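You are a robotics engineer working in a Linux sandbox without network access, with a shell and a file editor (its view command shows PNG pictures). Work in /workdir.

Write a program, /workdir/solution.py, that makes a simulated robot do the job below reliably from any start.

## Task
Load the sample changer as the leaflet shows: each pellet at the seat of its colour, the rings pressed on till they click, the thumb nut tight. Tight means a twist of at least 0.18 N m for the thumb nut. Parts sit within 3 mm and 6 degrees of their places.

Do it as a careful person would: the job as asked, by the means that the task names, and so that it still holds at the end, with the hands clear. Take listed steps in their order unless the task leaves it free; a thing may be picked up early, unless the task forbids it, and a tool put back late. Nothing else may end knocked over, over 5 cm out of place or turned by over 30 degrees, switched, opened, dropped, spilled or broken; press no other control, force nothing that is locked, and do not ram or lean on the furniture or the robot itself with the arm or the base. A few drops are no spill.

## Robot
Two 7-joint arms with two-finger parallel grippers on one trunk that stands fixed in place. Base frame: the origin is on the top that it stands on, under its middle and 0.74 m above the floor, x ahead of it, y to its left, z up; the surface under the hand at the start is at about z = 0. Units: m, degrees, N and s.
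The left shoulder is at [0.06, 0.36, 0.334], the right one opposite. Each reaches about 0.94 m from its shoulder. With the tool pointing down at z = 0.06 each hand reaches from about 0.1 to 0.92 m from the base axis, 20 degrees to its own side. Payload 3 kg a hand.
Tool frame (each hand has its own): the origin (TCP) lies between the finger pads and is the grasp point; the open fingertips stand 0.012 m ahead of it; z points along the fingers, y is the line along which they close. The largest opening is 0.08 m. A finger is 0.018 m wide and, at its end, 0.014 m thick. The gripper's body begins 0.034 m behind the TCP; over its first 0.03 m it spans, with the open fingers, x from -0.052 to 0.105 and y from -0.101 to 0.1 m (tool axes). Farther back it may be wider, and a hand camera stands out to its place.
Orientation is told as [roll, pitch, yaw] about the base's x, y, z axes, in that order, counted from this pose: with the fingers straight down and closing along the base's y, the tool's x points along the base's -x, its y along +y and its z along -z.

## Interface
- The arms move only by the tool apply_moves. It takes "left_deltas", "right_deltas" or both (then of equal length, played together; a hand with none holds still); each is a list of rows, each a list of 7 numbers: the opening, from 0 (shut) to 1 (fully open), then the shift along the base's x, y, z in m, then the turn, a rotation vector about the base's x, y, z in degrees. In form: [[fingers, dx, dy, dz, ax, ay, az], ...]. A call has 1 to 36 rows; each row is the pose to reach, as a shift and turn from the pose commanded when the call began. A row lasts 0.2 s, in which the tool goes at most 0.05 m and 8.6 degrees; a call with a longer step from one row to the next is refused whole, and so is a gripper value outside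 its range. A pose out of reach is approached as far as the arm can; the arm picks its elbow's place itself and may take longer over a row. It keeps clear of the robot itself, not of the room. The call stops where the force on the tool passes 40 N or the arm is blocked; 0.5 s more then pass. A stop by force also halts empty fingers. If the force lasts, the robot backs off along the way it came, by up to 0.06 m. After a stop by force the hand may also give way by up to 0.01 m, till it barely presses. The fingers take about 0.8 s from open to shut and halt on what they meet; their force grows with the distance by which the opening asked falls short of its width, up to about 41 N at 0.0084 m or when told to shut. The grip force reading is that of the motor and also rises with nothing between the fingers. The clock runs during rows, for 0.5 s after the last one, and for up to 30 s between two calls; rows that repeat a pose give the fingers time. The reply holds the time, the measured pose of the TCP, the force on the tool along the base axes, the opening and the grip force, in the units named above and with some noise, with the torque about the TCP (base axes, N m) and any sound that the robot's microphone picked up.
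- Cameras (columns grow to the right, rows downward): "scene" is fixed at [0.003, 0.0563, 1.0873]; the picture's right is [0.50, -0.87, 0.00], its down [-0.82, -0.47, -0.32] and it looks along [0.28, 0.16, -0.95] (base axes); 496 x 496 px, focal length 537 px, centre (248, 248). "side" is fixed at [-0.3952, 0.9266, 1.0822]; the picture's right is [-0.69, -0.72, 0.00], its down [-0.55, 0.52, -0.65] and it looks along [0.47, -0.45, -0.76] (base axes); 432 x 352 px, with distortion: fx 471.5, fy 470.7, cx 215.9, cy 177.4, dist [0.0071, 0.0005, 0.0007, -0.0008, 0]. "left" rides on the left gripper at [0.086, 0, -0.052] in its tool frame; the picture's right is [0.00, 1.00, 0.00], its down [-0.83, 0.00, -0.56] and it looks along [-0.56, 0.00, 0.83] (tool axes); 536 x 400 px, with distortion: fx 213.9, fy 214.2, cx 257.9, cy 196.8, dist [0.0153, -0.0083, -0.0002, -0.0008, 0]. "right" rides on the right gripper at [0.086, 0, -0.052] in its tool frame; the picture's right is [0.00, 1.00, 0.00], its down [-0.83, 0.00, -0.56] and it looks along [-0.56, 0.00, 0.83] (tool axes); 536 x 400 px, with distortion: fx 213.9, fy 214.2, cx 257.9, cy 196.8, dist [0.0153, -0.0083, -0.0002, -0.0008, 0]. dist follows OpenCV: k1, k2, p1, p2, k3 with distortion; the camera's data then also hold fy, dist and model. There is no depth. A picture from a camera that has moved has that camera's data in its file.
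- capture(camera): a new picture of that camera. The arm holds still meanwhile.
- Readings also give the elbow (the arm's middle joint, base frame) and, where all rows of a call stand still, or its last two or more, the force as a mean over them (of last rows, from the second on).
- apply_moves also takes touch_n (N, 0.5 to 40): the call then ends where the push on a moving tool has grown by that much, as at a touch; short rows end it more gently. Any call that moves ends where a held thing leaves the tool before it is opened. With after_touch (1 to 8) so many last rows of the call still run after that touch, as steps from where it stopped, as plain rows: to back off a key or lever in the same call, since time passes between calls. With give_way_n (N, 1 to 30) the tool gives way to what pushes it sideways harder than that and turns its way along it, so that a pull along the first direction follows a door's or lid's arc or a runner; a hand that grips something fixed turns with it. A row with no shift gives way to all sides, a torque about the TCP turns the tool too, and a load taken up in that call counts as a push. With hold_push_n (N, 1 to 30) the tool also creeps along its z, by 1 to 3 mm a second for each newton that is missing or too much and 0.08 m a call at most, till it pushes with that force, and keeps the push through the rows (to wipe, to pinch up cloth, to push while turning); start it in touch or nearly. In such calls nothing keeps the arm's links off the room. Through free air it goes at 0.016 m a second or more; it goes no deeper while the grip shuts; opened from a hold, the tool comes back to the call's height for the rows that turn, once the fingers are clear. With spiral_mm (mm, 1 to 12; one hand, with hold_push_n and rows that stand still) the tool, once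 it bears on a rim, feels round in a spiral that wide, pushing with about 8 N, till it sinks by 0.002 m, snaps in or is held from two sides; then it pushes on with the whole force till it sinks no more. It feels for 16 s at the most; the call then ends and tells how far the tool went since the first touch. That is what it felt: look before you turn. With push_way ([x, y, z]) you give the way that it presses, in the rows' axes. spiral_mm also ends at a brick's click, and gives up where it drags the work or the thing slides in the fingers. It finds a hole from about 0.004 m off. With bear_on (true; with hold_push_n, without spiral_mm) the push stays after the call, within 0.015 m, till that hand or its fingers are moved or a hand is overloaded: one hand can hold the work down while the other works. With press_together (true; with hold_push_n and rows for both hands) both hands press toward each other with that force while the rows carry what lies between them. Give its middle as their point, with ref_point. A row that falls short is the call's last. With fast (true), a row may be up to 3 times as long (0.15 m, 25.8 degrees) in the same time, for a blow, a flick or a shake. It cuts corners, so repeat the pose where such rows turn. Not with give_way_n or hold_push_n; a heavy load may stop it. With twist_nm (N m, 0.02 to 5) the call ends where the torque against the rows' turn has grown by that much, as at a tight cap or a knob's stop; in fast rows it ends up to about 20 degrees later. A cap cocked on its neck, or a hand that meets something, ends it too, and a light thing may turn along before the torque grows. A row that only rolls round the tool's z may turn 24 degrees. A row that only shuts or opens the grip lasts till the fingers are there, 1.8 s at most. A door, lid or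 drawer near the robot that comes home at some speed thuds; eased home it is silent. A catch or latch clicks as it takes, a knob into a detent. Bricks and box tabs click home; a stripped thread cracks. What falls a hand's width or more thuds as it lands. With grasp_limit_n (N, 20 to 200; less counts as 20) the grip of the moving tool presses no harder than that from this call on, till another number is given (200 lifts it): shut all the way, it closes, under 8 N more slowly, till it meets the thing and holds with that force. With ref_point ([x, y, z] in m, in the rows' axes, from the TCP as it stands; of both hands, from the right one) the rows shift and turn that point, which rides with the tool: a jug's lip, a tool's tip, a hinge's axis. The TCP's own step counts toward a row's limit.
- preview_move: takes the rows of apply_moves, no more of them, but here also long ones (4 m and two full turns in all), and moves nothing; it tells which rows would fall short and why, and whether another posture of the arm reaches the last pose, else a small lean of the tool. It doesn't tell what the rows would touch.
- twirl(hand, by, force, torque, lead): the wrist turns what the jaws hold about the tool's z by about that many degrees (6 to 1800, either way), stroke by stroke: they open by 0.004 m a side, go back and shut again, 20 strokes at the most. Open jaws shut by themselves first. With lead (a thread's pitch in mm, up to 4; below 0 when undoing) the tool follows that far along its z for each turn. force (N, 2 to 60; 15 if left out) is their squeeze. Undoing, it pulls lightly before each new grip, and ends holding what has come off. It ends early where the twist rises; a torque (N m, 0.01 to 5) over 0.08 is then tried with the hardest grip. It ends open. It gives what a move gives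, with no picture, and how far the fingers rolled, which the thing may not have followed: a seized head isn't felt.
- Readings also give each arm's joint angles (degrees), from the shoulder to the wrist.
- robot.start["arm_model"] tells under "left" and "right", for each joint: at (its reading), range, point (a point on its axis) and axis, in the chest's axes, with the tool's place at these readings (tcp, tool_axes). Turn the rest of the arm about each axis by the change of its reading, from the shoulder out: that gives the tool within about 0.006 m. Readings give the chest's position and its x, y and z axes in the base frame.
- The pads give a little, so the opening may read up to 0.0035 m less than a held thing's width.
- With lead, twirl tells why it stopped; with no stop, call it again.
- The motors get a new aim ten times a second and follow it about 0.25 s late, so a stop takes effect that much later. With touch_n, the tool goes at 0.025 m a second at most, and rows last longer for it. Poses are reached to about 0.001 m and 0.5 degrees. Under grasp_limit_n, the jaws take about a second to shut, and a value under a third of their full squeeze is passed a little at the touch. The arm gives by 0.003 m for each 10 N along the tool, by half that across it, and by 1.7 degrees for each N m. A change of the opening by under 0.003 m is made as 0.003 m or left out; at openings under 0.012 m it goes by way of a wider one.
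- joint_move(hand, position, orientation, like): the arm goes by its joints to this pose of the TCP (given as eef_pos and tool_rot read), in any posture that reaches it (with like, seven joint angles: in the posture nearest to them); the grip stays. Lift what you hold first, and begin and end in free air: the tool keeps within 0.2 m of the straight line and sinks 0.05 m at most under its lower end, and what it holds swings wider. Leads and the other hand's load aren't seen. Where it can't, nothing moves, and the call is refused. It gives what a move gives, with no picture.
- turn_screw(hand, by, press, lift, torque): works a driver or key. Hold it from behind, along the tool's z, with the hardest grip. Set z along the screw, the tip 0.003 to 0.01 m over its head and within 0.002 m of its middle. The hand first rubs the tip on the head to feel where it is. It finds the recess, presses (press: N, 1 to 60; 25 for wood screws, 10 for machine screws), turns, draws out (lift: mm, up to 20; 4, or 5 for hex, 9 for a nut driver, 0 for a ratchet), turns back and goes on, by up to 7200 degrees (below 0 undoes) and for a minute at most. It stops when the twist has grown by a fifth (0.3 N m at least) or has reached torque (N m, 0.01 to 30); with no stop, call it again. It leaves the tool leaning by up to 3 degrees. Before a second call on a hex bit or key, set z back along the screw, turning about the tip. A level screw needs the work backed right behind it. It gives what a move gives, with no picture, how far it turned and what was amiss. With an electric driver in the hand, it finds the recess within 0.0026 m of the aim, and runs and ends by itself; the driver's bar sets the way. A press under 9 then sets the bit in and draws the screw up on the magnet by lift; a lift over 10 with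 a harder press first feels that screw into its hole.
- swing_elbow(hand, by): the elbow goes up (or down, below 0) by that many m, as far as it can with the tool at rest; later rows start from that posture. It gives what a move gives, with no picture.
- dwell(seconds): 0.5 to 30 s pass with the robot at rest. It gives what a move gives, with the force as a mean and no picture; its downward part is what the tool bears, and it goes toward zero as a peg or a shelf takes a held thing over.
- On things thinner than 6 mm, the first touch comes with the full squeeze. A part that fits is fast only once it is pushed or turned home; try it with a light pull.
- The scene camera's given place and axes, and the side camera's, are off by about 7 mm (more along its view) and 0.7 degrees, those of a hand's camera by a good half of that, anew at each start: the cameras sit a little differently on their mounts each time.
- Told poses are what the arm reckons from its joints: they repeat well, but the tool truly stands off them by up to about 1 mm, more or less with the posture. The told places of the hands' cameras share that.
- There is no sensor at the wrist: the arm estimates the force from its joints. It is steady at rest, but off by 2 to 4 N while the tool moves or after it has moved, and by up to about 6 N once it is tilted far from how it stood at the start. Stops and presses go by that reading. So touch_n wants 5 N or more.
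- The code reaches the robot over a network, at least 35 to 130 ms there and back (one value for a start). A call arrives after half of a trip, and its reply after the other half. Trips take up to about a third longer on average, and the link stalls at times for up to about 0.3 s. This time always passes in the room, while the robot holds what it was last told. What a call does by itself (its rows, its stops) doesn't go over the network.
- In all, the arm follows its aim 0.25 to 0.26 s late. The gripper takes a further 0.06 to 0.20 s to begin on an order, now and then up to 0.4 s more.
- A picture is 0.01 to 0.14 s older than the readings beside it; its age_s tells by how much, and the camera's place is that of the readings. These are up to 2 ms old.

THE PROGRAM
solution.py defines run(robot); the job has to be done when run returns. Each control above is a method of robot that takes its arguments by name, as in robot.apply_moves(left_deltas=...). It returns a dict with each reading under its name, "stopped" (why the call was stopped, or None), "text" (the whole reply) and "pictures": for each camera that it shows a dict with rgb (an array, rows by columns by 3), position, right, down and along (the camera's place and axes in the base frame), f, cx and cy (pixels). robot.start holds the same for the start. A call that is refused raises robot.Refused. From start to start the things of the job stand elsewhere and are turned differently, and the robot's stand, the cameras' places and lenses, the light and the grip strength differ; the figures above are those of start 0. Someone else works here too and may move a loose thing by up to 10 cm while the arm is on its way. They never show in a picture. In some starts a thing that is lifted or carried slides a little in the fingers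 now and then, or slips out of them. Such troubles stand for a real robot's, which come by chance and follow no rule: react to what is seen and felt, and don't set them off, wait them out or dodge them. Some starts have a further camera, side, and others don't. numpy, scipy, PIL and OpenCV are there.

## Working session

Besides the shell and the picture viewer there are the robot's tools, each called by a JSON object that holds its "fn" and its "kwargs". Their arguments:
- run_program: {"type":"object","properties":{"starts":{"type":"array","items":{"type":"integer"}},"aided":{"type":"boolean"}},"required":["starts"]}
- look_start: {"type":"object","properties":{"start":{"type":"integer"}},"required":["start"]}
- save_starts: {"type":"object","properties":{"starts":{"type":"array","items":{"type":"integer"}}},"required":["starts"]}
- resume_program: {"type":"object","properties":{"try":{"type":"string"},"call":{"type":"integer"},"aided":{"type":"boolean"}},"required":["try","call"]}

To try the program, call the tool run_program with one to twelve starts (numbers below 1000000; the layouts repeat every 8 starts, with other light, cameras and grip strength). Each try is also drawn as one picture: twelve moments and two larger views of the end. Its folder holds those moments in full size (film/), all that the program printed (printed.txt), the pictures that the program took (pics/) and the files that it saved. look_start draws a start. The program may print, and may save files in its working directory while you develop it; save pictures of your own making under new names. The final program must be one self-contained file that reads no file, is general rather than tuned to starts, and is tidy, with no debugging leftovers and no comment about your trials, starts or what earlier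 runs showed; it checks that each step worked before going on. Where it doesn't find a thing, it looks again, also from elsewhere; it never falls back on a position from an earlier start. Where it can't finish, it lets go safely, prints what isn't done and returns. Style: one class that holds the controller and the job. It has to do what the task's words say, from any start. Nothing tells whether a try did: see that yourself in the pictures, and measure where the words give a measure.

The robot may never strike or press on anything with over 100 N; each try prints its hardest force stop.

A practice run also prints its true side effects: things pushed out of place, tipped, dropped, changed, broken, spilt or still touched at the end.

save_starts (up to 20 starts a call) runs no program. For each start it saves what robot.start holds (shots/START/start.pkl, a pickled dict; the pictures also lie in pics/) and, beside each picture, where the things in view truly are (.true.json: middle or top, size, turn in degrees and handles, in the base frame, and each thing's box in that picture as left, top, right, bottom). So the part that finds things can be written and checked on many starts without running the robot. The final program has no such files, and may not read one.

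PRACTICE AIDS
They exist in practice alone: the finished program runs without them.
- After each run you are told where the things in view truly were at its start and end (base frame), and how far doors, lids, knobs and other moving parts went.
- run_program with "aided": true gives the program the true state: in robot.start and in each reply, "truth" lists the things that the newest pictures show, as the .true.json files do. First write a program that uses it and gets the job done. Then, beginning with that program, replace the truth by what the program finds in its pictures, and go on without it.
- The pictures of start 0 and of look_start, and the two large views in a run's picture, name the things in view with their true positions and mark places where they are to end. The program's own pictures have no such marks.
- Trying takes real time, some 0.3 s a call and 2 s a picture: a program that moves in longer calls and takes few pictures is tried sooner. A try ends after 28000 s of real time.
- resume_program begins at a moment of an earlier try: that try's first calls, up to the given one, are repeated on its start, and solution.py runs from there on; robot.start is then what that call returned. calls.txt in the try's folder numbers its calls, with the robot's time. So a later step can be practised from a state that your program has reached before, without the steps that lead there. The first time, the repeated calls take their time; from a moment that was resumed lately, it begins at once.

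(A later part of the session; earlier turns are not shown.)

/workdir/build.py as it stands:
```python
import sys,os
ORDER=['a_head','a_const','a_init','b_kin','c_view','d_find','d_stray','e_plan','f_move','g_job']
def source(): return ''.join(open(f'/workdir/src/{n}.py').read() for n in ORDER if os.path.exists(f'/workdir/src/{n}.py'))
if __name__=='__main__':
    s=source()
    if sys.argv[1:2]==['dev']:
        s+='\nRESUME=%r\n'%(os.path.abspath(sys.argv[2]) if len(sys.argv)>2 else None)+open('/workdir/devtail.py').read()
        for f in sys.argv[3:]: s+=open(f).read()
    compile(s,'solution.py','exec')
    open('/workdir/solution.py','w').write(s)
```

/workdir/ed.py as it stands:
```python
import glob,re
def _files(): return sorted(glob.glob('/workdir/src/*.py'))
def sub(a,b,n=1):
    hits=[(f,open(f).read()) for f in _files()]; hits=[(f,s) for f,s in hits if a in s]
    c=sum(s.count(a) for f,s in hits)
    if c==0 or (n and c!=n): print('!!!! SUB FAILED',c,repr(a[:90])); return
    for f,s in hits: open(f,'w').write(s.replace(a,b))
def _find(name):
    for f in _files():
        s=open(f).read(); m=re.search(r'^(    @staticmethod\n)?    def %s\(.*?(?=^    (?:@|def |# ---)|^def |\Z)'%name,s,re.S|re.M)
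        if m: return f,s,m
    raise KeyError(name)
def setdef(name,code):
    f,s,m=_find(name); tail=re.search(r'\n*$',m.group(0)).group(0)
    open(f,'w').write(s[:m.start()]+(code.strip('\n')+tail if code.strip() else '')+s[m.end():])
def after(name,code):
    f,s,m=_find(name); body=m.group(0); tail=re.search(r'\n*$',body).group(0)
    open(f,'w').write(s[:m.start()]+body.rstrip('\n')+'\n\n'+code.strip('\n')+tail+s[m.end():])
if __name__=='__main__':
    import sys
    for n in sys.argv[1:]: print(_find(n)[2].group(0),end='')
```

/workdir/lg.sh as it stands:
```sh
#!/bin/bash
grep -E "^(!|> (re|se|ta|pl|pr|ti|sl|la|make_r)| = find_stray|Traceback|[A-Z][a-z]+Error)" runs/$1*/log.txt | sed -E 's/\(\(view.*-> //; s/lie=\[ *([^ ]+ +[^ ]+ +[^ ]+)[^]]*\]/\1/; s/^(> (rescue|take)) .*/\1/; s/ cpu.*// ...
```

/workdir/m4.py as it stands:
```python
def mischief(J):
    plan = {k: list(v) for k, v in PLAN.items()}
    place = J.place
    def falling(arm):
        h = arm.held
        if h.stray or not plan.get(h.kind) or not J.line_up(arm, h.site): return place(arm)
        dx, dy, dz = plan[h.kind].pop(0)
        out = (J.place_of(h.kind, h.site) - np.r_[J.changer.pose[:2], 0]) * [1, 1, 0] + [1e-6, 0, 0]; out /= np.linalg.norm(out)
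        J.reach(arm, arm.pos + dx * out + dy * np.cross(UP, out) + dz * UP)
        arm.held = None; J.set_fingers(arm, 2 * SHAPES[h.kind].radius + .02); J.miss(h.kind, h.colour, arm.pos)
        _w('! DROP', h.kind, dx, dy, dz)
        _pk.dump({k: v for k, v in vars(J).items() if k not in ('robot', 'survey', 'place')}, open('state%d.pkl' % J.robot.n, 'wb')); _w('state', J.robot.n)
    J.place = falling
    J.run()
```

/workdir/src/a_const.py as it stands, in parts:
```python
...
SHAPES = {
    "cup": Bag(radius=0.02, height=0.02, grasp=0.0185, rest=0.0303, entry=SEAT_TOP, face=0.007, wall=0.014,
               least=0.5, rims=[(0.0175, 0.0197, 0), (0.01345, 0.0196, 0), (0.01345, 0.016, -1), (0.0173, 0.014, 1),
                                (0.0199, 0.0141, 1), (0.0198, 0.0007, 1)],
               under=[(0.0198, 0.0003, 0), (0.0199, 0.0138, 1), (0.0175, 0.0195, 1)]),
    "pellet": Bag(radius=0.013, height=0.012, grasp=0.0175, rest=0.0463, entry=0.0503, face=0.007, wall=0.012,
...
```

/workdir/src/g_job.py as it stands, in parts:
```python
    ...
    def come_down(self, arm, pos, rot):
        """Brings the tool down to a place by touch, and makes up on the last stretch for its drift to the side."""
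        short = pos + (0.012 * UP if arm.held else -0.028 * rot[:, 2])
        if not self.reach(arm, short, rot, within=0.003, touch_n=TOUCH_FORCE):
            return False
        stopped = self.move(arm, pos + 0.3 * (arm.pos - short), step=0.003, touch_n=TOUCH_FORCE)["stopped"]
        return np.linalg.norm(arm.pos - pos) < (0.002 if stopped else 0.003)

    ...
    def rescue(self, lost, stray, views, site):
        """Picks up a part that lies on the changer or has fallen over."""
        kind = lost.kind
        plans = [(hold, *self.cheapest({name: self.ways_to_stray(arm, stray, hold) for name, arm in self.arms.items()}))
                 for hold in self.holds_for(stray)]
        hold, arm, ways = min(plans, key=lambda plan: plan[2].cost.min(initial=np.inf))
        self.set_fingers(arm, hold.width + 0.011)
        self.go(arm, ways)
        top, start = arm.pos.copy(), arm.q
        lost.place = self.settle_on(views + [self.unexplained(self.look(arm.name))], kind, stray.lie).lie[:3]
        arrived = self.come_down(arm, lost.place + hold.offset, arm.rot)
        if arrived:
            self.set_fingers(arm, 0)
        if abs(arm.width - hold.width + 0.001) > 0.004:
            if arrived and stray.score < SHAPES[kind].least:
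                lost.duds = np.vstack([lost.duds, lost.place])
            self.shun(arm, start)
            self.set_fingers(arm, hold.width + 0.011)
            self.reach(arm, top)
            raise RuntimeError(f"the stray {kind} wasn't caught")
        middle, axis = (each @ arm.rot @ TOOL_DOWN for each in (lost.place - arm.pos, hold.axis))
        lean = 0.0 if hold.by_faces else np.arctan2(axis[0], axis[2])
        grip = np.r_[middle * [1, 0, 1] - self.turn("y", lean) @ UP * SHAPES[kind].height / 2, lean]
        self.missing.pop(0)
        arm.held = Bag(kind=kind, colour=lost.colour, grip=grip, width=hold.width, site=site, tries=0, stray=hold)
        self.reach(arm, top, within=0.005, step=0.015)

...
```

```bash
cd /workdir && cat src/e_plan.py
```

```text
    # ---------------------------------------------------------------- free room

    def other(self, arm):
        return self.arms[HANDS[arm.name == HANDS[0]]]

    def load_balls(self, held, sheet=True):
        """Balls that fill a held part, in the tool frame."""
        shape = SHAPES[held.kind]
        size = min(shape.radius, shape.height / 2 + 0.003)
        centres = [self.circle(shape.radius - 0.85 * size, z, 8)[0]
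                   for z in np.linspace(0.6 * size, shape.height - 0.6 * size, 1 + round(shape.height / 0.015))]
        if held.kind == "cover" and sheet:
            centres += [self.circle(radius, 0.004, round(radius * 330))[0] for radius in (0.038, 0.06, 0.079)]
        centres = self.held_points(held.grip, np.vstack(centres)) @ TOOL_DOWN
        return np.c_[centres, np.full(len(centres), size)]

    def body(self, arm, q, width, held=None):
        """Centres and radii of the balls round an arm with its fingers and its load."""
        centres, radii = self.balls(arm, q)
        pos, rot = self.tool_pose(arm, q)
        more = np.vstack([self.finger_balls(width)] + ([self.load_balls(held)] if held else []))
        ends = pos[:, None] + more[:, :3] @ rot.transpose(0, 2, 1)
        return np.concatenate([centres, ends], 1), np.r_[radii, more[:, 3]]

    def loose_columns(self, without=None):
        """The loose parts as upright cylinders (x, y, radius, top)."""
        columns = []
        for part in self.parts:
            if part is not without:
                shape, (x, y, z) = SHAPES[part.kind], part.foot
                columns.append([x, y, shape.radius + min(part.error, 0.004), z + shape.height])
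                if part.kind == "cover":
                    columns.append([x, y, COVER_RADIUS, z + 0.004])
        return np.reshape(columns, (-1, 4))

    def columns(self, without=None):
        """All that stands on the table, but for the leaflet, as upright cylinders."""
        if self.changer is None:
            return self.loose_columns(without)
        pose = self.changer.pose
        top = SHAPES["cover"].rest + 0.004 if "cover" in self.sites[STUD] else PLATE_TOP
        seats = [[x, y, SEAT_OUTER, SEAT_TOP] for x, y, _ in self.seat_centres(pose)]
        return np.vstack([self.loose_columns(without), [*pose[:2], PLATE_RADIUS, top], seats,
                          self.changer_columns(pose, without)])

    @staticmethod
    def ball_gap(centres, radii, others, sizes):
        """Per posture, the least gap between its balls and some fixed ones."""
        gaps = (cdist(centres.reshape(-1, 3), others) - sizes).min(1).reshape(centres.shape[:2])
        return (gaps - radii).min(1)

    def arm_gap(self, arm, centres, radii):
        """Per posture of the other arm's balls, the room to spare toward this arm as it stands."""
        own, sizes = self.body(arm, arm.q[None], arm.width, arm.held)
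        return self.ball_gap(centres, radii, own[0], self.padded(sizes))

    @staticmethod
    def padded(radii):
        """The radii of an arm's balls with the room that the other arm leaves round them."""
        return radii + np.where(np.arange(len(radii)) < ELBOW_BALL, BODY_MARGIN, ARM_MARGIN)

    def gaps(self, arm, q, width, held=None, without=None, working=False):
        """Per posture, the room to spare toward the robot and the room, and the gap to the job's things.

        While working, the other arm counts as out of the way and the fingertips may skim what is below them.
        """
        centres, radii = self.body(arm, q, width, held)
        other, hand = self.other(arm), len(ARM_BALLS)
        fingers = hand + len(HAND_BALLS)
        load = fingers + 2 * len(FINGER_BALLS)
        pos, rot = self.tool_pose(arm, q)
        berths = np.vstack([FOOT_BERTH + [*each.shoulder[:2], 0, 0] for each in (arm, other)])
        feet = np.vstack([arm.foot[arm.foot[:, 2] < 0.15], other.foot])
        spare = [self.ball_gap(pos[:, None] + HAND_BERTH[:, :3] @ rot.transpose(0, 2, 1), HAND_BERTH[:, 3],
                               berths[:, :3], berths[:, 3])]
        for fixed, margin, last in ((STAND_BALLS, STAND_MARGIN, None), (feet, BODY_MARGIN, None), (berths, 0, hand)):
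            spare.append(self.ball_gap(centres[:, ELBOW_BALL:last], radii[ELBOW_BALL:last],
                                       fixed[:, :3], fixed[:, 3] + margin))
        if not working:
            spare.append(self.arm_gap(other, centres, radii))
        between = np.linalg.norm(centres[:, WRIST_BALL:, None] - centres[:, None, :11], axis=3)
        spare.append((between - radii[WRIST_BALL:, None] - radii[:11]).min((1, 2)) - BODY_MARGIN)
        local = (centres - self.table.centre) @ self.table.axes
        bottoms = centres[..., 2] - radii
        spare.append((TABLE_SIZE[0] / 2 - local[..., 0] - radii).min(1) - WALL_MARGIN)
        overhang = (abs(local[..., :2]) - np.array(TABLE_SIZE) / 2).max(2)
        spare.append(np.maximum(0.16 - overhang, np.minimum(bottoms - 0.28, 0.5 - overhang)).min(1))
        spare.append(bottoms[:, ELBOW_BALL:hand].min(1) - 0.05)
        wide, deep, high = LEAFLET_SIZE
        if self.leaflet is None:
            beyond = np.maximum(bottoms - high - 0.01, -0.1 - local[..., 0] - radii)
            spare.append(beyond[:, ELBOW_BALL:].min(1) - LEAFLET_MARGIN)
        else:
            x, y, z = np.moveaxis((centres - self.leaflet.foot) @ self.leaflet.axes, 2, 0)
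            slope = np.max([(z * deep - x * high) / np.hypot(deep, high), z - high, x - deep - 0.04], 0)
            side = abs(y) - wide / 2
            outside = np.hypot(slope.clip(0), side.clip(0)) + np.maximum(slope, side).clip(None, 0)
            spare.append((outside - radii).min(1) - LEAFLET_MARGIN)
        columns = np.vstack([[0, 0, 9, 0 if working else SHAPES["spacer"].height], self.columns(without)])
        centres[:, fingers:load, 2] += 0.007 * working
        ends = centres[:, 18:].reshape(-1, 3)
        side, above = cdist(ends[:, :2], columns[:, :2]) - columns[:, 2], ends[:, 2:] - columns[:, 3]
        outside = (np.hypot(side.clip(0), above.clip(0)) + np.maximum(side, above).clip(None, 0)).min(1)
        return np.min(spare, 0), (outside.reshape(len(q), len(radii) - 18) - radii[18:]).min(1)

    # ---------------------------------------------------------------- planning

    def strain(self, arm, q):
        """How awkward postures are: near a joint's stop, near a singular pose, or with the elbow swung far."""
        weakest = np.linalg.svd(self.jacobian(q) * np.repeat([1, 0.3], 3)[:, None], compute_uv=False)[:, -1]
        return (3 * (1 - self.leeway(arm, q) / 0.3).clip(0) ** 2 + 4 * (1 - weakest / 0.09).clip(0) ** 2
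                + 0.4 * abs(q[:, 4]) + 0.2 * abs(q[:, 2]))

    def approaches(self, arm, foot, grip, width, rise, held=None, without=None, slant=False):
        """Postures from which the hand can come down by rise till a gripped part stands at foot.

        It comes straight down, or with slant along the fingers. Gives the postures above and below,
        and what each costs, the cheapest first.
        """
        lean = -grip[3]
        if abs(lean) < 0.05:
            top = self.rolled(arm, self.postures(arm, foot + (rise - grip[2]) * UP, TOOL_DOWN))
        else:
            yaws = np.radians(np.arange(0, 360, 4 if self.off_centre(grip) else 10))
            tools = [self.attitude(yaw, lean) for yaw in yaws]
            top = np.vstack([self.postures(arm, foot + rise * (-tool[:, 2] if slant else UP)
                                           - tool @ TOOL_DOWN @ grip[:3], tool, 0.4) for tool in tools])
        way = self.tool_pose(arm, top)[1][:, :, 2] if slant else -UP
        return self.descents(arm, top, rise * way, width, held, without, 0.003 * slant)

    def descents(self, arm, top, way, width, held=None, without=None, thrift=0.0):
        """Those of the postures from which a straight way down is free; as approaches.

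        As a last resort, the margins may be cut by thrift.
        """
        middle = self.follow(arm, top, way / 2, 2)
        bottom = self.follow(arm, middle, way / 2, 2)
        drift = self.tool_pose(arm, bottom)[0] - self.tool_pose(arm, top)[0] - way
        good = (np.minimum(self.leeway(arm, top), self.leeway(arm, bottom)) > 0.035)
        good &= (np.linalg.norm(drift, axis=1) < 0.004) & (abs(bottom - top).max(1) < 0.6)
        spare, gap = np.ones(len(top)), np.ones(len(top))
        for q, load in ((bottom, None), (top, held), (middle, None)):
            if good.any():
                more = self.gaps(arm, q[good], width, load, without, working=True)
                spare[good], gap[good] = np.minimum(spare[good], more[0]), np.minimum(gap[good], more[1])
                good &= (spare > -thrift) & (gap > 0.001 - thrift)
        top, bottom, spare, gap = top[good], bottom[good], spare[good], gap[good]
        cost = self.strain(arm, bottom) + 2 * (1 - spare / 0.04).clip(0) ** 2 + 8 * (1 - spare / 0.013).clip(0)
        cost += 3 * (1 - gap / 0.008).clip(0) ** 2 + 3000 * (0.001 - gap).clip(0) + self.bad_luck(arm, top)
        order = np.argsort(cost)
        return Bag(top=top[order], bottom=bottom[order], cost=cost[order])

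    def bad_luck(self, arm, q):
        """A cost for postures, and for poses of the tool, like those from which something went wrong before."""
        (pos, rot), (places, turns) = self.tool_pose(arm, q), self.tool_pose(arm, arm.shunned)
        alike = (cdist(pos, places) < 0.015) & (cdist(rot.reshape(-1, 9), turns.reshape(-1, 9)) < 0.3)
        return 3 * (self.distances(q, arm.shunned) < 0.3).sum(1) + 5 * alike.sum(1)

    @staticmethod
    def shun(arm, q):
        arm.shunned = np.vstack([arm.shunned, q])

    @staticmethod
    def distances(first, second):
        return cdist(first * JOINT_WEIGHTS, second * JOINT_WEIGHTS)

    def stations(self, arm):
        """Postures with the tool pointing down, spread over the arm's reach: to pass, to look and to wait."""
        if arm.stations is None:
            found = []
            while len(found) < 600:
                away, angle = self.random.uniform(0.12, 0.72), self.random.uniform(-np.pi, np.pi)
                pos = np.array([away * np.cos(angle), away * np.sin(angle), self.random.uniform(0.09, 0.48)])
                pos[:2] += arm.shoulder[:2]
                if self.on_table(pos) or (away < 0.4 and pos[2] > 0.33):
                    q = self.postures(arm, pos, TOOL_DOWN)
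                    q[:, 6] = self.random.uniform(arm.low[6] + 0.3, arm.high[6] - 0.3, len(q))
                    found += list(q[np.argsort(self.strain(arm, q) + self.random.uniform(0, 2.5, len(q)))[:2]])
            arm.stations = np.array(found)
        return arm.stations

    def passage(self, arm, ends, slack):
        """A function that tells, per pair of postures, what share of the straight joint move between them is free.

        Near the given ends of a route, less room will do. The slack is how much more than there the tool may lean;
        it also limits how high a part is carried.
        """
        width = max(arm.width, arm.fingers * FULL_OPENING)
        spare, gap = self.gaps(arm, ends, width, arm.held)
        pos, rot = self.tool_pose(arm, ends)
        steepest = np.arccos(-rot[:, 2, 2].clip(-1, 1)).max() + slack
        highest = pos[:, 2].max() + (0.6 * slack ** 2 if arm.held else 1)

        def free(q):
            near = (1 - self.distances(q, ends) / 0.3).clip(0)
            least_spare = 0.012 + (near * (spare - 0.016)).clip(None, 0).min(1)
            least_gap = 0.018 + (near * (gap - 0.022)).clip(None, 0).min(1)
            has_spare, has_gap = self.gaps(arm, q, width, arm.held)
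            pos, rot = self.tool_pose(arm, q)
            modest = (-rot[:, 2, 2] > np.cos(steepest)) & (pos[:, 2] < highest)
            return (has_spare > least_spare) & (has_gap > least_gap) & modest

        def advance(first, second):
            first, way = np.broadcast_arrays(first, second - first)
            steps = 0.025 / (np.linalg.norm(way * JOINT_WEIGHTS, axis=1) + 1e-9)
            shares, going = np.zeros(len(way)), np.arange(len(way))
            while len(going):
                ahead = (shares[going, None] + steps[going, None] * np.arange(1, 9)).clip(0, 1)
                q = first[going, None] + ahead[..., None] * way[going, None]
                passed = free(q.reshape(-1, 7)).reshape(-1, 8).cumprod(1)
                shares[going] = np.maximum(shares[going], (ahead * passed).max(1))
                going = going[(passed[:, -1] > 0) & (shares[going] < 1)]
            return shares

        return advance

    def waypoints(self, arm, trees, effort):
        """Postures to grow the search trees toward: first the goals, then detours over the direct way, then any."""
        start, goal = trees[0].q[0], trees[1].q[0]
        if effort == 0:
            return trees[1].q[:4]
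        if effort < 3:
            line = np.linspace(start, goal, 5)
            line = np.vstack([line, np.c_[line[1:4, :6], [start[6], start[6], goal[6]]]])
            return np.vstack([self.follow(arm, line, rise * effort ** 2 * UP, 6) for rise in (0.03, 0.06)])
        grown = np.vstack([self.random.choice(tree.q, 7) for tree in trees])
        grown = self.follow(arm, grown + self.random.normal(0, 0.25, grown.shape), 0.05 * UP)
        return np.vstack([grown, self.random.choice(self.stations(arm), 12), self.random.uniform(
            arm.low, arm.high, (3, 7))])

    def route(self, arm, goals, costs, slack, patience):
        """Postures to pass on straight joint moves to one of some goals, the cheapest first; or None."""
        advance = self.passage(arm, np.vstack([arm.q, goals]), slack)
        trees = [Bag(q=arm.q[None], parent=[-1], cost=np.zeros(1)), Bag(q=goals, parent=[-1] * len(goals), cost=costs)]
        for effort in range(patience):
            targets = self.waypoints(arm, trees, effort).clip(arm.low + 0.04, arm.high - 0.04)
            tips = {}
            for side in (0, 1) if effort % 2 == 0 else (1, 0):
                tree = trees[side]
                near = (self.distances(targets, tree.q) + (0.9 if effort < 3 else 0.05) * tree.cost).argmin(1)
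                shares = advance(tree.q[near], targets)
                targets = tree.q[near] + shares[:, None] * (targets - tree.q[near])
                lengths = np.linalg.norm((targets - tree.q[near]) * JOINT_WEIGHTS, axis=1)
                tips[side] = len(tree.q) + np.arange(len(targets))
                tree.q, tree.cost = np.vstack([tree.q, targets]), np.r_[tree.cost, tree.cost[near] + lengths + 0.05]
                tree.parent += list(near)
            if (shares == 1).any():
                best = np.where(shares == 1, trees[0].cost[tips[0]] + trees[1].cost[tips[1]], np.inf).argmin()
                halves = [self.branch(trees[side], tips[side][best]) for side in (0, 1)]
                path = halves[0][::-1] + halves[1][1:]
                return self.shortened(self.shortened(path[::-1], advance)[::-1], advance)[1:]
        return None

    @staticmethod
    def branch(tree, node):
        """The postures from a node of a search tree back to its root."""
        path = []
        while node >= 0:
            path.append(tree.q[node])
            node = tree.parent[node]
        return path

    @staticmethod
    def shortened(path, advance):
        """A path with its corners cut."""
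        kept, rest = [path[0]], np.array(path[1:])
        while len(rest):
            skip = np.flatnonzero(advance(kept[-1], rest) == 1).max(initial=0)
            corner = rest[skip]
            rest = rest[skip + 1:]
            if len(rest):
                beyond = np.linspace(corner, rest[0], 6)[:-1]
                corner = beyond[np.flatnonzero(advance(kept[-1], beyond) == 1).max(initial=0)]
            kept.append(corner)
        return kept
```

```bash
cd /workdir && grep -n "STOP" runs/032*/log.txt | grep -v "changed by as much" | cut -c1-420 | head; ls runs/032*; cat runs/032*/printed.txt | sort | uniq -c | head
```

```text
766:   #583 t2425 r0.8 apply l n1 g0.35 d[  6.6   3.6 -25.9] {'touch_n': 8} -> [249.8 239.1 105.8] [  0.2 -15.4  29.9] F[0.5 0.2 3. ] w0.0278 STOP stopped in row 1 (left hand): the force on the tool passed its limit at 40 N (the readings are from after the stop); the commanded pose is now the measured one {'stops so far': '1, the hardest at 40 N', 'stopped in row 1 (left hand)': 'the force on the tool passed its limi
calls.txt
film
film.png
log.txt
pics
printed.txt
rec.pkl
solution.py
state73.pkl
state89.pkl
      1 Giving up. Not done: 2 x ring, 1 x spacer, 1 x cover, 1 x nut, tightening the nut.
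     20 Setback: the stray ring wasn't caught.
      1 calls 714 real 1788 cpu 990
```

```bash
cd /workdir && sed -n 755,768p runs/032*/log.txt | cut -c1-330; grep -m3 "fit_changer" runs/032*/log.txt | cut -c1-200
```

```text
 = find_stray ((view561, view572), ring) -> {kind=ring lie=[0.2609 0.2449 0.0508 1.4425 0.6132 0.0823] axis=[ 0.4388 -0.8986  0.004 ] tilt=1.567 base=0.02977 score=0.8471} cpu1.0
> rescue ({kind=ring colour=black place=[0.261  0.2445 0.0514] duds=[]}, {kind=ring lie=[0.2609 0.2449 0.0508 1.4425 0.6132 0.0823] axis=[ 0.4388 -0.8986  0.004 ] tilt=1.567 base=0.02977 score=0.8471}, (view561, view572), 2)
   #573 t2410 r6.7 apply l n1 g0.35 d[0. 0. 0.]  -> [455.6 508.5 425.8] [ -0.1   0.1 -64. ] F[ 1.2 -1.5  1.2] w0.0278  
> make_way (left, arr(2, 7))
   #574 t2412 r0.9 joint r dq[-1  0  1  0  0  0  1]  -> [468.3 108.  222.6] [-0.2 -0.1 86.4] F[-0.4 -3.3  1.2] w0.0795  
   #575 t2414 r0.9 joint r dq[ 2  0 -2  0  0  0  0]  -> [ 595.1 -134.4  291.9] [ 0.   0.1 -3.9] F[-1.  -1.9  0.4] w0.0795  
   #576 t2416 r0.7 joint l dq[-1  1  1  0  1  0 -1]  -> [499.9 282.8 393.7] [-10.  -24.1 -62.3] F[-1.1  1.6  1.2] w0.0278  
   #577 t2418 r0.6 joint l dq[0 0 0 0 0 0 0]  -> [491.  131.3 349.5] [-29.8 -32.9 -39.1] F[-2.2 -0.6  1.6] w0.0278  
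   #578 t2419 r0.6 joint l dq[0 0 0 0 0 0 0]  -> [450.2  74.6 261.9] [-38.7 -23.1 -11.8] F[-2.3  0.7 -0.5] w0.0278  
   #579 t2421 r0.6 joint l dq[-1  0  1  0  1  0  0]  -> [366.5 117.6 161.4] [-25.8 -12.2  10.5] F[-0.3 -1.1  1.2] w0.0278  
   #580 t2422 r0.7 joint l dq[-5  0  5  0  0  0  0]  -> [247.6 237.8 116.6] [  0.2 -15.6  29.8] F[-0.6 -2.   1.6] w0.0278  
   #583 t2425 r0.8 apply l n1 g0.35 d[  6.6   3.6 -25.9] {'touch_n': 8} -> [249.8 239.1 105.8] [  0.2 -15.4  29.9] F[0.5 0.2 3. ] w0.0278 STOP stopped in row 1 (left hand): the force on the tool passed its limit at 40 N (the readings are from after the stop); the commanded pose is now the measured one {'stops so far': '1, the ha
   #584 t2425 r0.9 apply l n1 g0.35 d[0. 0. 0.]  -> [249.8 239.2 105.8] [  0.2 -15.4  29.8] F[0.  0.3 3. ] w0.0278  {'stops so far': '1, the hardest at 40 N'}
   #585 t2426 r0.5 apply l n1 g0.35 d[-2.2 -1.4 10.8]  -> [247.8 238.1 116.6] [  0.2 -15.4  29.8] F[ 0.7 -1.2  1.4] w0.0278  {'stops so far': '1, the hardest at 40 N'}
 = fit_changer (view4, [0.2366 0.2495 0.3943 0.    ]) -> ([0.2364 0.2497 0.3933 0.0001], 1) cpu0.0
 = fit_changer (view8, [0.2364 0.2497 0.3933 0.    ]) -> ([0.2368 0.2494 0.394  0.    ], 0.9494) cpu0.0
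 = fit_changer (view14, [0.2368 0.2494 0.394  0.    ]) -> ([0.2365 0.2498 0.3928 0.0001], 0.9336) cpu0.0
```

```bash
cd /workdir && cat > e18.py <<'EOF'
from ed import *
sub("""        arrived = self.come_down(arm, lost.place + hold.offset, arm.rot)
        if arrived:""","""        goal = lost.place + hold.offset
        self.come_down(arm, goal, arm.rot)
        arrived = np.linalg.norm(arm.pos - goal) < (0.7 * SHAPES[kind].radius if hold.by_faces else 0.004)
        if arrived:""")
EOF
python e18.py; cat > p1.py <<'EOF'
PLAN = dict(spacer=[(.008,0,0),(0,0,0)], cover=[(.01,0,0),(0,0,0)], nut=[(.01,0,0),(0,0,0)])
EOF
python build.py dev runs/019_start104/state474.pkl m4.py p1.py; cat src/d_stray.py
```

```text
    # ---------------------------------------------------------------- parts that have gone astray

    def unexplained(self, view):
        """A view in which the edges of all known things count as hidden, with a blurred twin for coarse searches."""
        def strokes(rims, width):
            mask = np.zeros(view.clear.shape, np.uint8)
            for col, row in self.project(view, np.vstack(rims)).round().astype(int):
                cv2.circle(mask, (int(col), int(row)), width, 1, -1)
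            return mask

        centre, covered = np.r_[self.changer.pose[:2], 0], "cover" in self.sites[STUD]
        rims = [centre + self.circle(PLATE_RADIUS, PLATE_TOP, 600)[0]]
        rims += [centre + self.circle(0.003, z, 12)[0] for z in np.arange(PLATE_TOP, STUD_TOP, 0.001)]
        rims += [centre + self.circle(COVER_RADIUS, SHAPES["cover"].rest + 0.002, 600)[0]] * covered
        for site, kinds in enumerate(self.sites):
            for kind in kinds:
                foot = self.place_of(kind, site)
                rims.append(foot + self.part_outline(kind, view.pos - foot, 5)[0])
        seats = [seat + self.circle(radius, z, 200)[0] for seat in self.seat_centres(self.changer.pose)
                 for radius in (SEAT_INNER, SEAT_OUTER) for z in (PLATE_TOP, SEAT_TOP)]
        coloured = maximum_filter(self.hue_and_chroma(view.smooth)[1] > 0.3, 7)
        known = strokes(rims, 2) | (strokes(seats, 3) & coloured)
        for part in self.parts:
            shape = SHAPES[part.kind]
            hull = np.vstack([part.foot + self.circle(shape.radius + 0.002 + part.error / 2, z)[0]
                              for z in (0, shape.height)])
            cv2.fillConvexPoly(known, cv2.convexHull(self.project(view, hull).astype(np.int32)), 1)
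        pixels = np.stack(np.meshgrid(np.arange(known.shape[1]), np.arange(known.shape[0])), -1)
        known |= self.behind_leaflet(view, view.pos + self.rays(view, pixels)).reshape(known.shape)
        view = Bag(**vars(view) | {"clear": view.clear * (1 - known), "whole": view})
        soft = cv2.GaussianBlur(np.dstack([view.flow.real, view.flow.imag]), (0, 0), 1.2)
        view.soft = Bag(**vars(view) | {"flow": soft.view(np.complex64)[..., 0]})
        return view

    def odd_spots(self, view):
        """Places round which a view's edges run all ways, as they do round a part, the plainest first."""
        field = view.flow * abs(view.flow) * view.clear
        points = self.grid(view.pos, 0.5, 0.004, 0.03)
        layers = cv2.GaussianBlur(np.dstack([abs(field), field.real, field.imag]), (0, 0), 2.5)
        layers = self.sample(layers, self.project(view, points))
        layers[~self.on_table(points)] = 0
        layers = cv2.GaussianBlur(cv2.blur(layers, (11, 11)), (0, 0), 2)
        grain = self.grain(view, points)
        energy = (layers[..., 0] - np.hypot(layers[..., 1], layers[..., 2])) / np.maximum(grain, 0.0008) * 0.001
        energy[(grain > 0.0035) | self.under_robot(points.reshape(-1, 3)).reshape(grain.shape)] = 0
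        spots = []
        while len(spots) < 12 and energy.max() > 0.008:
            spots.append(points.reshape(-1, 3)[energy.argmax()])
            energy[np.linalg.norm(points - spots[-1], axis=2) < 0.026] = 0
        return spots

    @staticmethod
    def at_height(view, point, z):
        """The place at another height that a view shows in line with a point."""
        return view.pos + (point - view.pos) * (view.pos[2] - z) / (view.pos[2] - point[2])

    def lying_outline(self, view, kind, lie):
        """The edges that show of a part, counted from its middle; a lie is that middle and a rotation vector.

        The points are spread evenly in the picture, so that a rim which is seen edge on counts only once.
        """
        half, turn = SHAPES[kind].height / 2 * UP, Rotation.from_rotvec(lie[3:]).as_matrix()
        points, directions = self.part_outline(kind, (view.pos - lie[:3]) @ turn + half, 2)
        cells = (self.project(view, lie[:3] + (points - half) @ turn.T) / 3).round()
        keep = np.unique(cells @ [1, 1000], return_index=True)[1]
        return points[keep] - half, directions[keep]

    def lie_score(self, view, kind, lie, shifts=0):
        turn = Rotation.from_rotvec(lie[3:]).as_matrix()
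        points, directions = self.lying_outline(view, kind, lie)
        return self.agreement(view, lie[:3] + points @ turn.T, directions @ turn.T, shifts)

    @staticmethod
    def middle_height(kind, tilt):
        """How far a part's middle is above its lowest point."""
        return SHAPES[kind].radius * np.sin(tilt) + SHAPES[kind].height / 2 * abs(np.cos(tilt))

    def lies_at(self, view, kind, spot):
        """The best few matches for a part that lies near a spot, on the table or on the changer, with their lies."""
        half = np.clip(0.02 / self.grain(view, spot), 9, 27)
        shifts = self.grid((0, 0), half, 1.8, 0).reshape(-1, 1, 3)[..., :2]
        highest = self.changer_columns()[1:, 3].max(initial=PLATE_TOP)
        found = []
        for base in np.r_[0, np.arange(PLATE_TOP, highest + 0.01, 0.017)]:
            for tilt in np.radians(np.arange(0, 181, 18 if base else 90)):
                middle = self.at_height(view, spot, base + self.middle_height(kind, tilt))
                beyond = np.linalg.norm(middle[:2] - self.changer.pose[:2]) - PLATE_RADIUS
                if beyond > 0.015 if base else beyond < -0.005:
                    continue
                for turn in tilt * self.circle(1, 0, 1 + round((17 if base else 35) * np.sin(tilt)))[0]:
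                    scores = self.lie_score(view.soft, kind, np.r_[middle, turn], shifts)
                    found.append((scores.max(), shifts[scores.argmax(), 0], middle, turn))
        found.sort(key=lambda each: -each[0])
        return [(score, np.r_[self.at_height(view, view.pos + self.rays(view, self.project(view, middle) + shift)[0],
                                             middle[2]), turn]) for score, shift, middle, turn in found[:6]]

    def has_colour(self, view, lost, lie):
        """Whether what a view shows where a part would lie has that part's colour."""
        points = Rotation.from_rotvec(lie[3:]).apply(self.lying_outline(view, lost.kind, lie)[0])
        face, ground = (self.sample(view.smooth, self.project(view, lie[:3] + share * points)) for share in (0.75, 1.8))
        name = self.colour_name(lost.kind, face, ground)
        return name is not None and (lost.kind != "pellet" or name == lost.colour)

    def guess_lies(self, view, lost):
        """The matches for a lost part in one view, each with that view and its lie."""
        return [(score, view, lie) for spot in self.odd_spots(view) for score, lie in self.lies_at(view, lost.kind, spot)
                if self.has_colour(view, lost, lie) and (cdist([lie[:3]], lost.duds) > 0.025).all()]

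    def find_stray(self, views, kind):
        """Of the guesses that some views hold, the one that all bear out best, or None if none is good enough."""
        guesses, strays = [guess for view in views for guess in view.guesses], []
        for _, view, lie in sorted(guesses, key=lambda guess: -guess[0])[:30]:
            rises = np.arange(-0.012, 0.0201, 0.002) if len(views) > 1 and lie[2] > PLATE_TOP else [0]
            lies = [np.r_[self.at_height(view, lie[:3], lie[2] + rise), lie[3:]] for rise in rises]
            strays.append(self.settle_on(views, kind, max(lies, key=lambda lie: sum(
                self.lie_score(each.soft, kind, lie) for each in views))))
        if not strays:
            return None
        best = max(strays, key=lambda stray: stray.score)
        over = (Rotation.from_rotvec(best.lie[3:]) * Rotation.from_rotvec([np.pi, 0, 0])).as_rotvec()
        best = max(best, self.settle_on(views, kind, np.r_[best.lie[:3], over]), key=lambda stray: stray.score)
        return best if best.score > 0.85 * SHAPES[kind].least else None

    def settle_on(self, views, kind, lie):
        """A stray part as it fits some views best near a lie; it scores less where nothing would bear it."""
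        def image_of(view, lie, points):
            return self.project(view, lie[:3] + Rotation.from_rotvec(lie[3:]).apply(points))

        lie, support, _ = self.fit(views, lambda view, lie: self.lying_outline(view, kind, lie), image_of, lie,
                                   [0.003] * 3 + [0.15] * 3, (4, 3, 2, 1.5))
        axis = Rotation.from_rotvec(lie[3:]).apply(UP)
        if kind in EITHER_WAY_UP and axis[2] < 0:
            axis = -axis
        tilt = np.arccos(axis[2].clip(-1, 1))
        base = lie[2] - self.middle_height(kind, tilt)
        beyond = np.linalg.norm(lie[:2] - self.changer.pose[:2]) - PLATE_RADIUS
        amiss = max(PLATE_TOP * (beyond < -0.015) - base, (base - CARD_TOP) * (beyond > 0.02), 0.002) - 0.002
        scores = sorted(self.lie_score(view, kind, lie) for view in views)
        return Bag(kind=kind, lie=lie, axis=axis, tilt=tilt, base=base,
                   score=(np.mean(scores[-2:]) + np.mean(scores) + support) / 3 - 30 * amiss)
```

{"fn": "resume_program", "kwargs": {"try": "019_start104", "call": 474}}

```text
start 104: the program ran to its end; ended at 1621 s after 388 calls; force stops 0; side effects: none; picture: runs/033_start104/film.png
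truly, at the start (base frame, m): sample changer middle [0.237, 0.25, 0.046], turned -103.0 degrees; sample cup middle [0.214, 0.411, 0.01], turned -94.0 degrees; blue pellet middle [0.404, 0.387, 0.012], turned -91.0 degrees; sample cup middle [0.136, 0.476, 0.01], turned -80.0 degrees; red pellet middle [0.397, 0.558, 0.012], turned -91.0 degrees; sample cup middle [0.295, 0.576, 0.01], turned -92.0 degrees; green pellet middle [0.395, 0.33, 0.012], turned -91.0 degrees; sample cup middle [0.336, 0.642, 0.01], turned -117.0 degrees; yellow pellet middle [0.405, 0.501, 0.012], turned -91.0 degrees; sample cup middle [0.243, 0.707, 0.01], turned -108.0 degrees; purple pellet middle [0.396, 0.444, 0.012], turned -91.0 degrees; white spacer middle [0.416, 0.149, 0.017], turned -103.0 degrees; dust cover middle [0.425, -0.055, 0.009], turned -74.0 degrees; snap ring middle [0.088, 0.202, 0.008], turned 167.0 degrees; snap ring middle [0.26, -0.012, 0.008], turned -179.0 degrees; snap ring middle [0.085, 0.046, 0.008], turned 169.0 degrees
truly, at the end (base frame, m): sample changer middle [0.237, 0.249, 0.046], turned -104.0 degrees; sample cup middle [0.177, 0.264, 0.04], turned -174.0 degrees; blue pellet middle [0.177, 0.263, 0.052], turned -20.0 degrees; sample cup middle [0.232, 0.31, 0.04], turned -90.0 degrees; red pellet middle [0.205, 0.198, 0.052], turned -40.0 degrees; sample cup middle [0.204, 0.198, 0.04], turned -133.0 degrees; green pellet middle [0.277, 0.203, 0.052], turned -96.0 degrees; sample cup middle [0.277, 0.203, 0.04], turned 66.0 degrees; yellow pellet middle [0.294, 0.273, 0.052], turned 39.0 degrees; sample cup middle [0.294, 0.273, 0.04], turned -34.0 degrees; purple pellet middle [0.233, 0.31, 0.052], turned 160.0 degrees; white spacer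 middle [0.237, 0.249, 0.047], turned 109.0 degrees; dust cover middle [0.392, 0.205, 0.025], turned -25.0 degrees; snap ring middle [0.177, 0.264, 0.052], turned -133.0 degrees; snap ring middle [0.294, 0.273, 0.052], turned 175.0 degrees; snap ring middle [0.204, 0.198, 0.052], turned 163.0 degrees
Setback: the stray spacer wasn't caught.
Setback: the left arm finds no free way.
Setback: the lost cover isn't to be seen.
Setback: the cover isn't where it was seen.
Setback: the cover isn't where it was seen.
Setback: the cover isn't where it was seen.
Setback: the cover isn't where it was seen.
Setback: the cover isn't where it was seen.
Setback: the cover isn't where it was seen.
Setback: the cover isn't where it was seen.
Setback: the cover isn't where it was seen.
Setback: the cover isn't where it was seen.
Setback: the cover isn't where it was seen.
Setback: the cover isn't where it was seen.
Setback: the cover isn't where it was seen.
Setback: the cover isn't where it was seen.
Setback: the cover isn't where it was seen.
Giving up. Not done: 1 x cover, 1 x nut, tightening the nut.
calls 388 real 899 cpu 423
```

```bash
cd /workdir && ./lg.sh 033 12 | cut -c1-700; grep -n "DROP\|^state" runs/033*/log.txt | head -8
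```

```text
> take|! DROP spacer 0.008 0 0
> recover ()|  {spacer 0.246 0.227 0.042 axis=[0.449 0.893 0.007] tilt=1.563 base=0.030 score=0.611}|  {spacer 0.246 0.228 0.042 axis=[0.451 0.892 0.010] tilt=1.561 base=0.031 score=0.652}|> rescue|! rescue the stray spacer wasn't caught|! recover the stray spacer wasn't caught
> recover ()|  {spacer 0.245 0.227 0.041 axis=[-0.464 -0.885 0.003] tilt=1.567 base=0.030 score=0.741}|  {spacer 0.246 0.228 0.041 axis=[0.462 0.886 0.002] tilt=1.569 base=0.030 score=0.684}|> rescue|> place (left)|> set_aside (left)
> recover ()|  {spacer 0.293 0.031 0.010 axis=[-0.779 -0.625 0.029] tilt=1.542 base=-0.000 score=0.878}|> rescue|> place (right)|> set_aside (right)
> recover ()|  {spacer 0.222 0.033 0.017 axis=[-0.005 0.000 1. ] tilt=0.005 base=0.000 score=0.962}|> review ()|> take|! DROP spacer 0 0 0
> recover ()|  {spacer 0.236 0.249 0.046 axis=[0.002 0.001 1. ] tilt=0.002 base=0.029 score=0.742}|  {spacer 0.236 0.249 0.046 axis=[0.002 0.003 1. ] tilt=0.003 base=0.029 score=0.735}|> review ()|> take|! DROP cover 0.01 0 0
> recover ()|  None|  None|  {cover 0.402 0.218 0.009 axis=[0.090 0. 0.995] tilt=0.090 base=-0.001 score=0.720}|  {cover 0.393 0.209 0.014 axis=[-0.041 -0.197 0.979] tilt=0.203 base=0.002 score=0.514}|  None|  {cover 0.061 0.445 0.016 axis=[ 0.001 -0.999 -0.019] tilt=1.59 base=0.000 score=0.534}|  {cover 0.087 0.424 0.015 axis=[ 0.662 0.728 -0.173] tilt=1.745 base=-0.001 score=0.511}|  {cover 0.086 0.423 0.015 axis=[ 0.602 0.774 -0.192] tilt=1.764 base=-0.001 score=0.604}|> rescue|! rescue the left arm finds no free way|! recover the left arm finds no free way
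> recover ()|  None|  None|  None|  {cover 0.366 0.278 0.015 axis=[-0.360 0.932 -0.000] tilt=1.571 base=1.155e-05 score=0.551}|  None|  None|  {cover 0.060 0.443 0.009 axis=[0.047 0.043 0.997] tilt=0.064 base=-0.000 score=0.519}|  None|  None|  {cover 0.375 0.571 0.016 axis=[ 0.999 -0.004 0.044] tilt=1.526 base=-6.326e-05 score=0.564}|  None|  None|! recover the lost cover isn't to be seen|> review ()|> take|! take the cover isn't where it was seen|> take|! take the cover isn't where it was seen|> take|! take the cover isn't where it was seen|> take|! take the cover isn't where it was seen|> take|! take the cover isn't where it was seen|> take|! take the cover isn't where it was seen|> take|
1:state 0
28:! DROP spacer 0.008 0 0
29:state 19
148:state 109
172:! DROP spacer 0 0 0
173:state 126
201:state 139
223:! DROP cover 0.01 0 0
```

View /workdir/runs/033_start104/film.png

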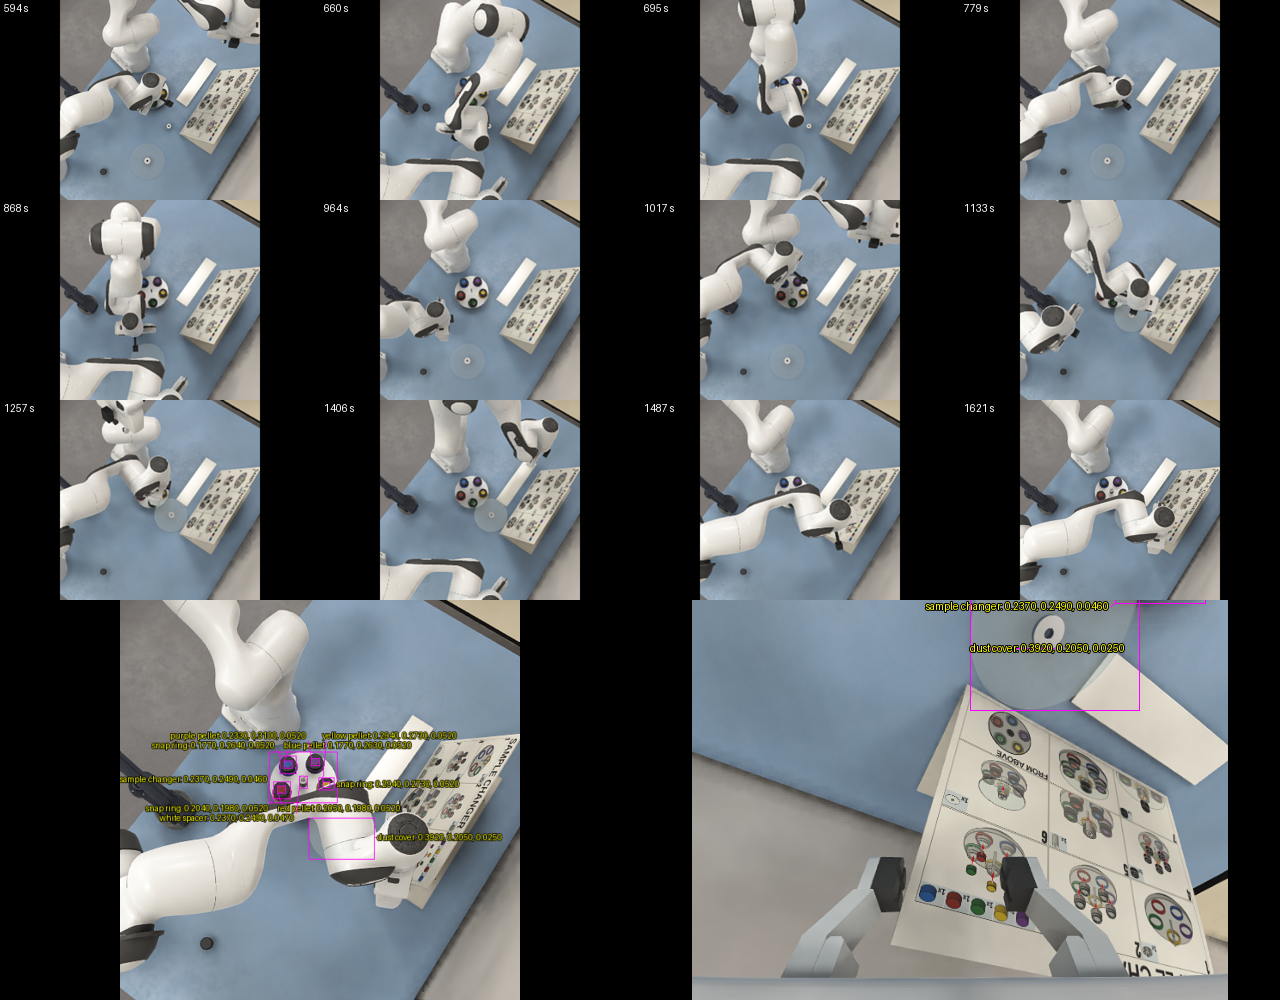

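```bash
cd /workdir && cat rp.py; sed -n 223,262p runs/033*/log.txt | grep -v "#" | cut -c1-170; python ed.py colour_name part_outline take_stock
```

```text
"""replay helpers"""
from lib import *
import re,os
def records(run):
    out=[]
    with open(f'/workdir/runs/{run}/rec.pkl','rb') as f:
        while True:
            try: out.append(pickle.load(f))
            except EOFError: return out
def dec(o):
    if not isinstance(o,dict): return o
    o=dict(o);o['pictures']={k:dict(p,rgb=cv2.imdecode(p['rgb'],1)) for k,p in o.get('pictures',{}).items()};return o
def state(run,n):
    ns=sorted(int(re.findall(r'state(\d+)',f)[0]) for f in glob.glob(f'/workdir/runs/{run}/state*.pkl'))
    m=max([k for k in ns if k<=n] or [ns[0]])
    J=SampleChangerJob.__new__(SampleChangerJob);vars(J).update(pickle.load(open(f'/workdir/runs/{run}/state{m}.pkl','rb')))
    return J,m
_R={}
def recs(run):
    if run not in _R: _R.clear();_R[run]=records(run)
    return _R[run]
def view_at(run,n,held=None):
    R=recs(run);J,m=state(run,n);J.robot=Bag(start=dec(R[0][2]),Refused=RuntimeError)
    for k in range(max(n-12,0),n+1):
        if isinstance(R[k][2],dict): J.read(R[k][2])
    cam=R[n][1]['camera']
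    if held is not None: J.arms[cam].held=held
    return J,J.make_view(cam,dec(R[n][2])['pictures'][cam])
def crop(J,v,im,p,half=70,sc=3):
    c=J.project(v,np.array(p,float)).astype(int);im=np.pad(im,((half*sc,)*2,(half*sc,)*2,(0,0)));return im[c[1]*sc:(c[1]+2*half)*sc,c[0]*sc:(c[0]+2*half)*sc]
! DROP cover 0.01 0 0
state 155
> recover ()
> look_at ([0.2468 0.2498 0.1392], ())
 = look_at  -> view159 cpu1.9
 = fit_changer (view159, [0.2368 0.2494 0.395  0.    ]) -> ([0.2367 0.2493 0.3928 0.0002], 0.9237) cpu0.0
> look_at ([0.2468 0.2498 0.1392], (view159))
 = look_at  -> view163 cpu1.7
 = fit_changer (view163, [0.2367 0.2493 0.3928 0.    ]) -> ([0.237  0.2495 0.3938 0.0003], 1) cpu0.0
 = find_stray ((view159, view163), cover) -> None cpu0.8
> look_at ([0.2468 0.2498 0.1392], (view159, view163))
> make_way (right, arr(2, 7))
 = look_at  -> view168 cpu1.8
 = fit_changer (view168, [0.237  0.2495 0.3938 0.    ]) -> ([0.2368 0.2494 0.3947 0.0001], 0.9848) cpu0.0
 = find_stray ((view159, view163, view168), cover) -> None cpu1.2
> look_elsewhere ()
 = look_elsewhere  -> view172 cpu0.6
 = fit_changer (view172, [0.2368 0.2494 0.3947 0.    ]) -> ([0.2353 0.2501 0.3933 0.0003], 0.907) cpu0.0
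 = find_stray ((view172), cover) -> {kind=cover lie=[ 0.4025  0.2182  0.0093 -0.      0.0905 -0.0001] axis=[0.0904 0.     0.9959] tilt=0.09047 base=-0.00105 score=0.7201}
> look_at ([0.4025 0.2182 0.0093], ())
 = look_at  -> view177 cpu3.7
 = fit_changer (view177, [0.2353 0.2501 0.3933 0.    ]) -> ([ 0.2371  0.249   0.3903 -0.0003], 0.9439) cpu0.0
> look_at ([0.4025 0.2182 0.0093], (view177))
 = look_at  -> view181 cpu3.7
 = fit_changer (view181, [0.2371 0.249  0.3903 0.    ]) -> ([ 0.2368  0.2485  0.3912 -0.0001], 0.9767) cpu0.0
 = find_stray ((view177, view181), cover) -> {kind=cover lie=[ 0.3934  0.2097  0.0142  0.1988 -0.0412 -0.005 ] axis=[-0.0415 -0.1974  0.9795] tilt=0.2031 base=0.002175 sc
    def colour_name(self, kind, face, ground):
        """The name of the colour that some pixels have before a ground, or None if that kind doesn't come in it."""
        hue, chroma = self.hue_and_chroma(np.median(face, 0))
        if kind == "pellet":
            name = list(HUES)[self.hue_gaps(hue).argmin()]
            return name if self.hue_gaps(hue).min() < 28 and chroma > (0.38 if name == "blue" else 0.2) else None
        brightness = np.median(face.mean(1)) / (np.percentile(ground.mean(1), 65) + 1e-9)
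        if kind in ("ring", "nut"):
            return "black" if brightness < 0.7 and chroma < 0.3 else None
        return "grey" if brightness > 0.5 and chroma < 0.24 else None

    def part_outline(self, kind, eye, density=1):
        """The edges of a part that show from an eye, both counted from the middle of its foot."""
        shape = SHAPES[kind]
        distance = np.hypot(eye[0], eye[1]) + 1e-9
        points, directions = [], []
        for radius, z, side in shape.rims if eye[2] > shape.height / 2 else shape.under:
            rim, along = self.circle(radius, z, density * (20 + int(radius * 1500)))
            facing = (rim[:, :2] @ eye[:2] - radius ** 2) / radius
            shows = (side * facing > 0) | (side == 0)
            points.append(rim[shows])
            directions.append(along[shows])
        if distance > 1.5 * shape.radius:
            heights = np.arange(0.002, shape.wall - 0.001, 0.003 / density)
            for side in (1, -1):
                angle = np.arctan2(eye[1], eye[0]) + side * np.arccos(shape.radius / distance)
                points.append(np.outer(heights, UP) + shape.radius * np.array([np.cos(angle), np.sin(angle), 0]))
                directions.append(np.tile(UP, (len(heights), 1)))
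        return np.vstack(points), np.vstack(directions)

    def take_stock(self, view):
        """Brings the list of loose parts up to date with a view."""
        seen = self.detect(view)
        self.unseen *= 1 - self.chances(view)
        costs = np.array([[(np.linalg.norm(old.foot[:2] - new.foot[:2]) + 0.012 * (old.kind != new.kind))
                           / (0.022 + old.error + new.error) for new in seen] for old in self.parts])
        costs = costs.reshape(len(self.parts), len(seen))
        pairs = {i: j for i, j in zip(*linear_sum_assignment(costs.clip(0, 1))) if costs[i, j] < 1}
        for i, old in enumerate(self.parts):
            if i in pairs:
                new = seen[pairs[i]]
                moved = np.linalg.norm(old.foot[:2] - new.foot[:2]) > 2 * (old.error + new.error)
                if new.error < 1.2 * old.error or moved:
                    vars(old).update(vars(new))
            elif self.in_sight(view, old.foot + self.circle(0.025 + old.error, 0.012, 10)[0], 0.0028).all():
                old.missed += 1
        self.parts = [part for part in self.parts if part.missed < 2
                      and np.linalg.norm(part.foot[:2] - self.changer.pose[:2]) > PLATE_RADIUS]
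        self.parts += [new for j, new in enumerate(seen) if j not in pairs.values()
                       and not any(self.overlap(new, old) and old.error < new.error for old in self.parts)]
```

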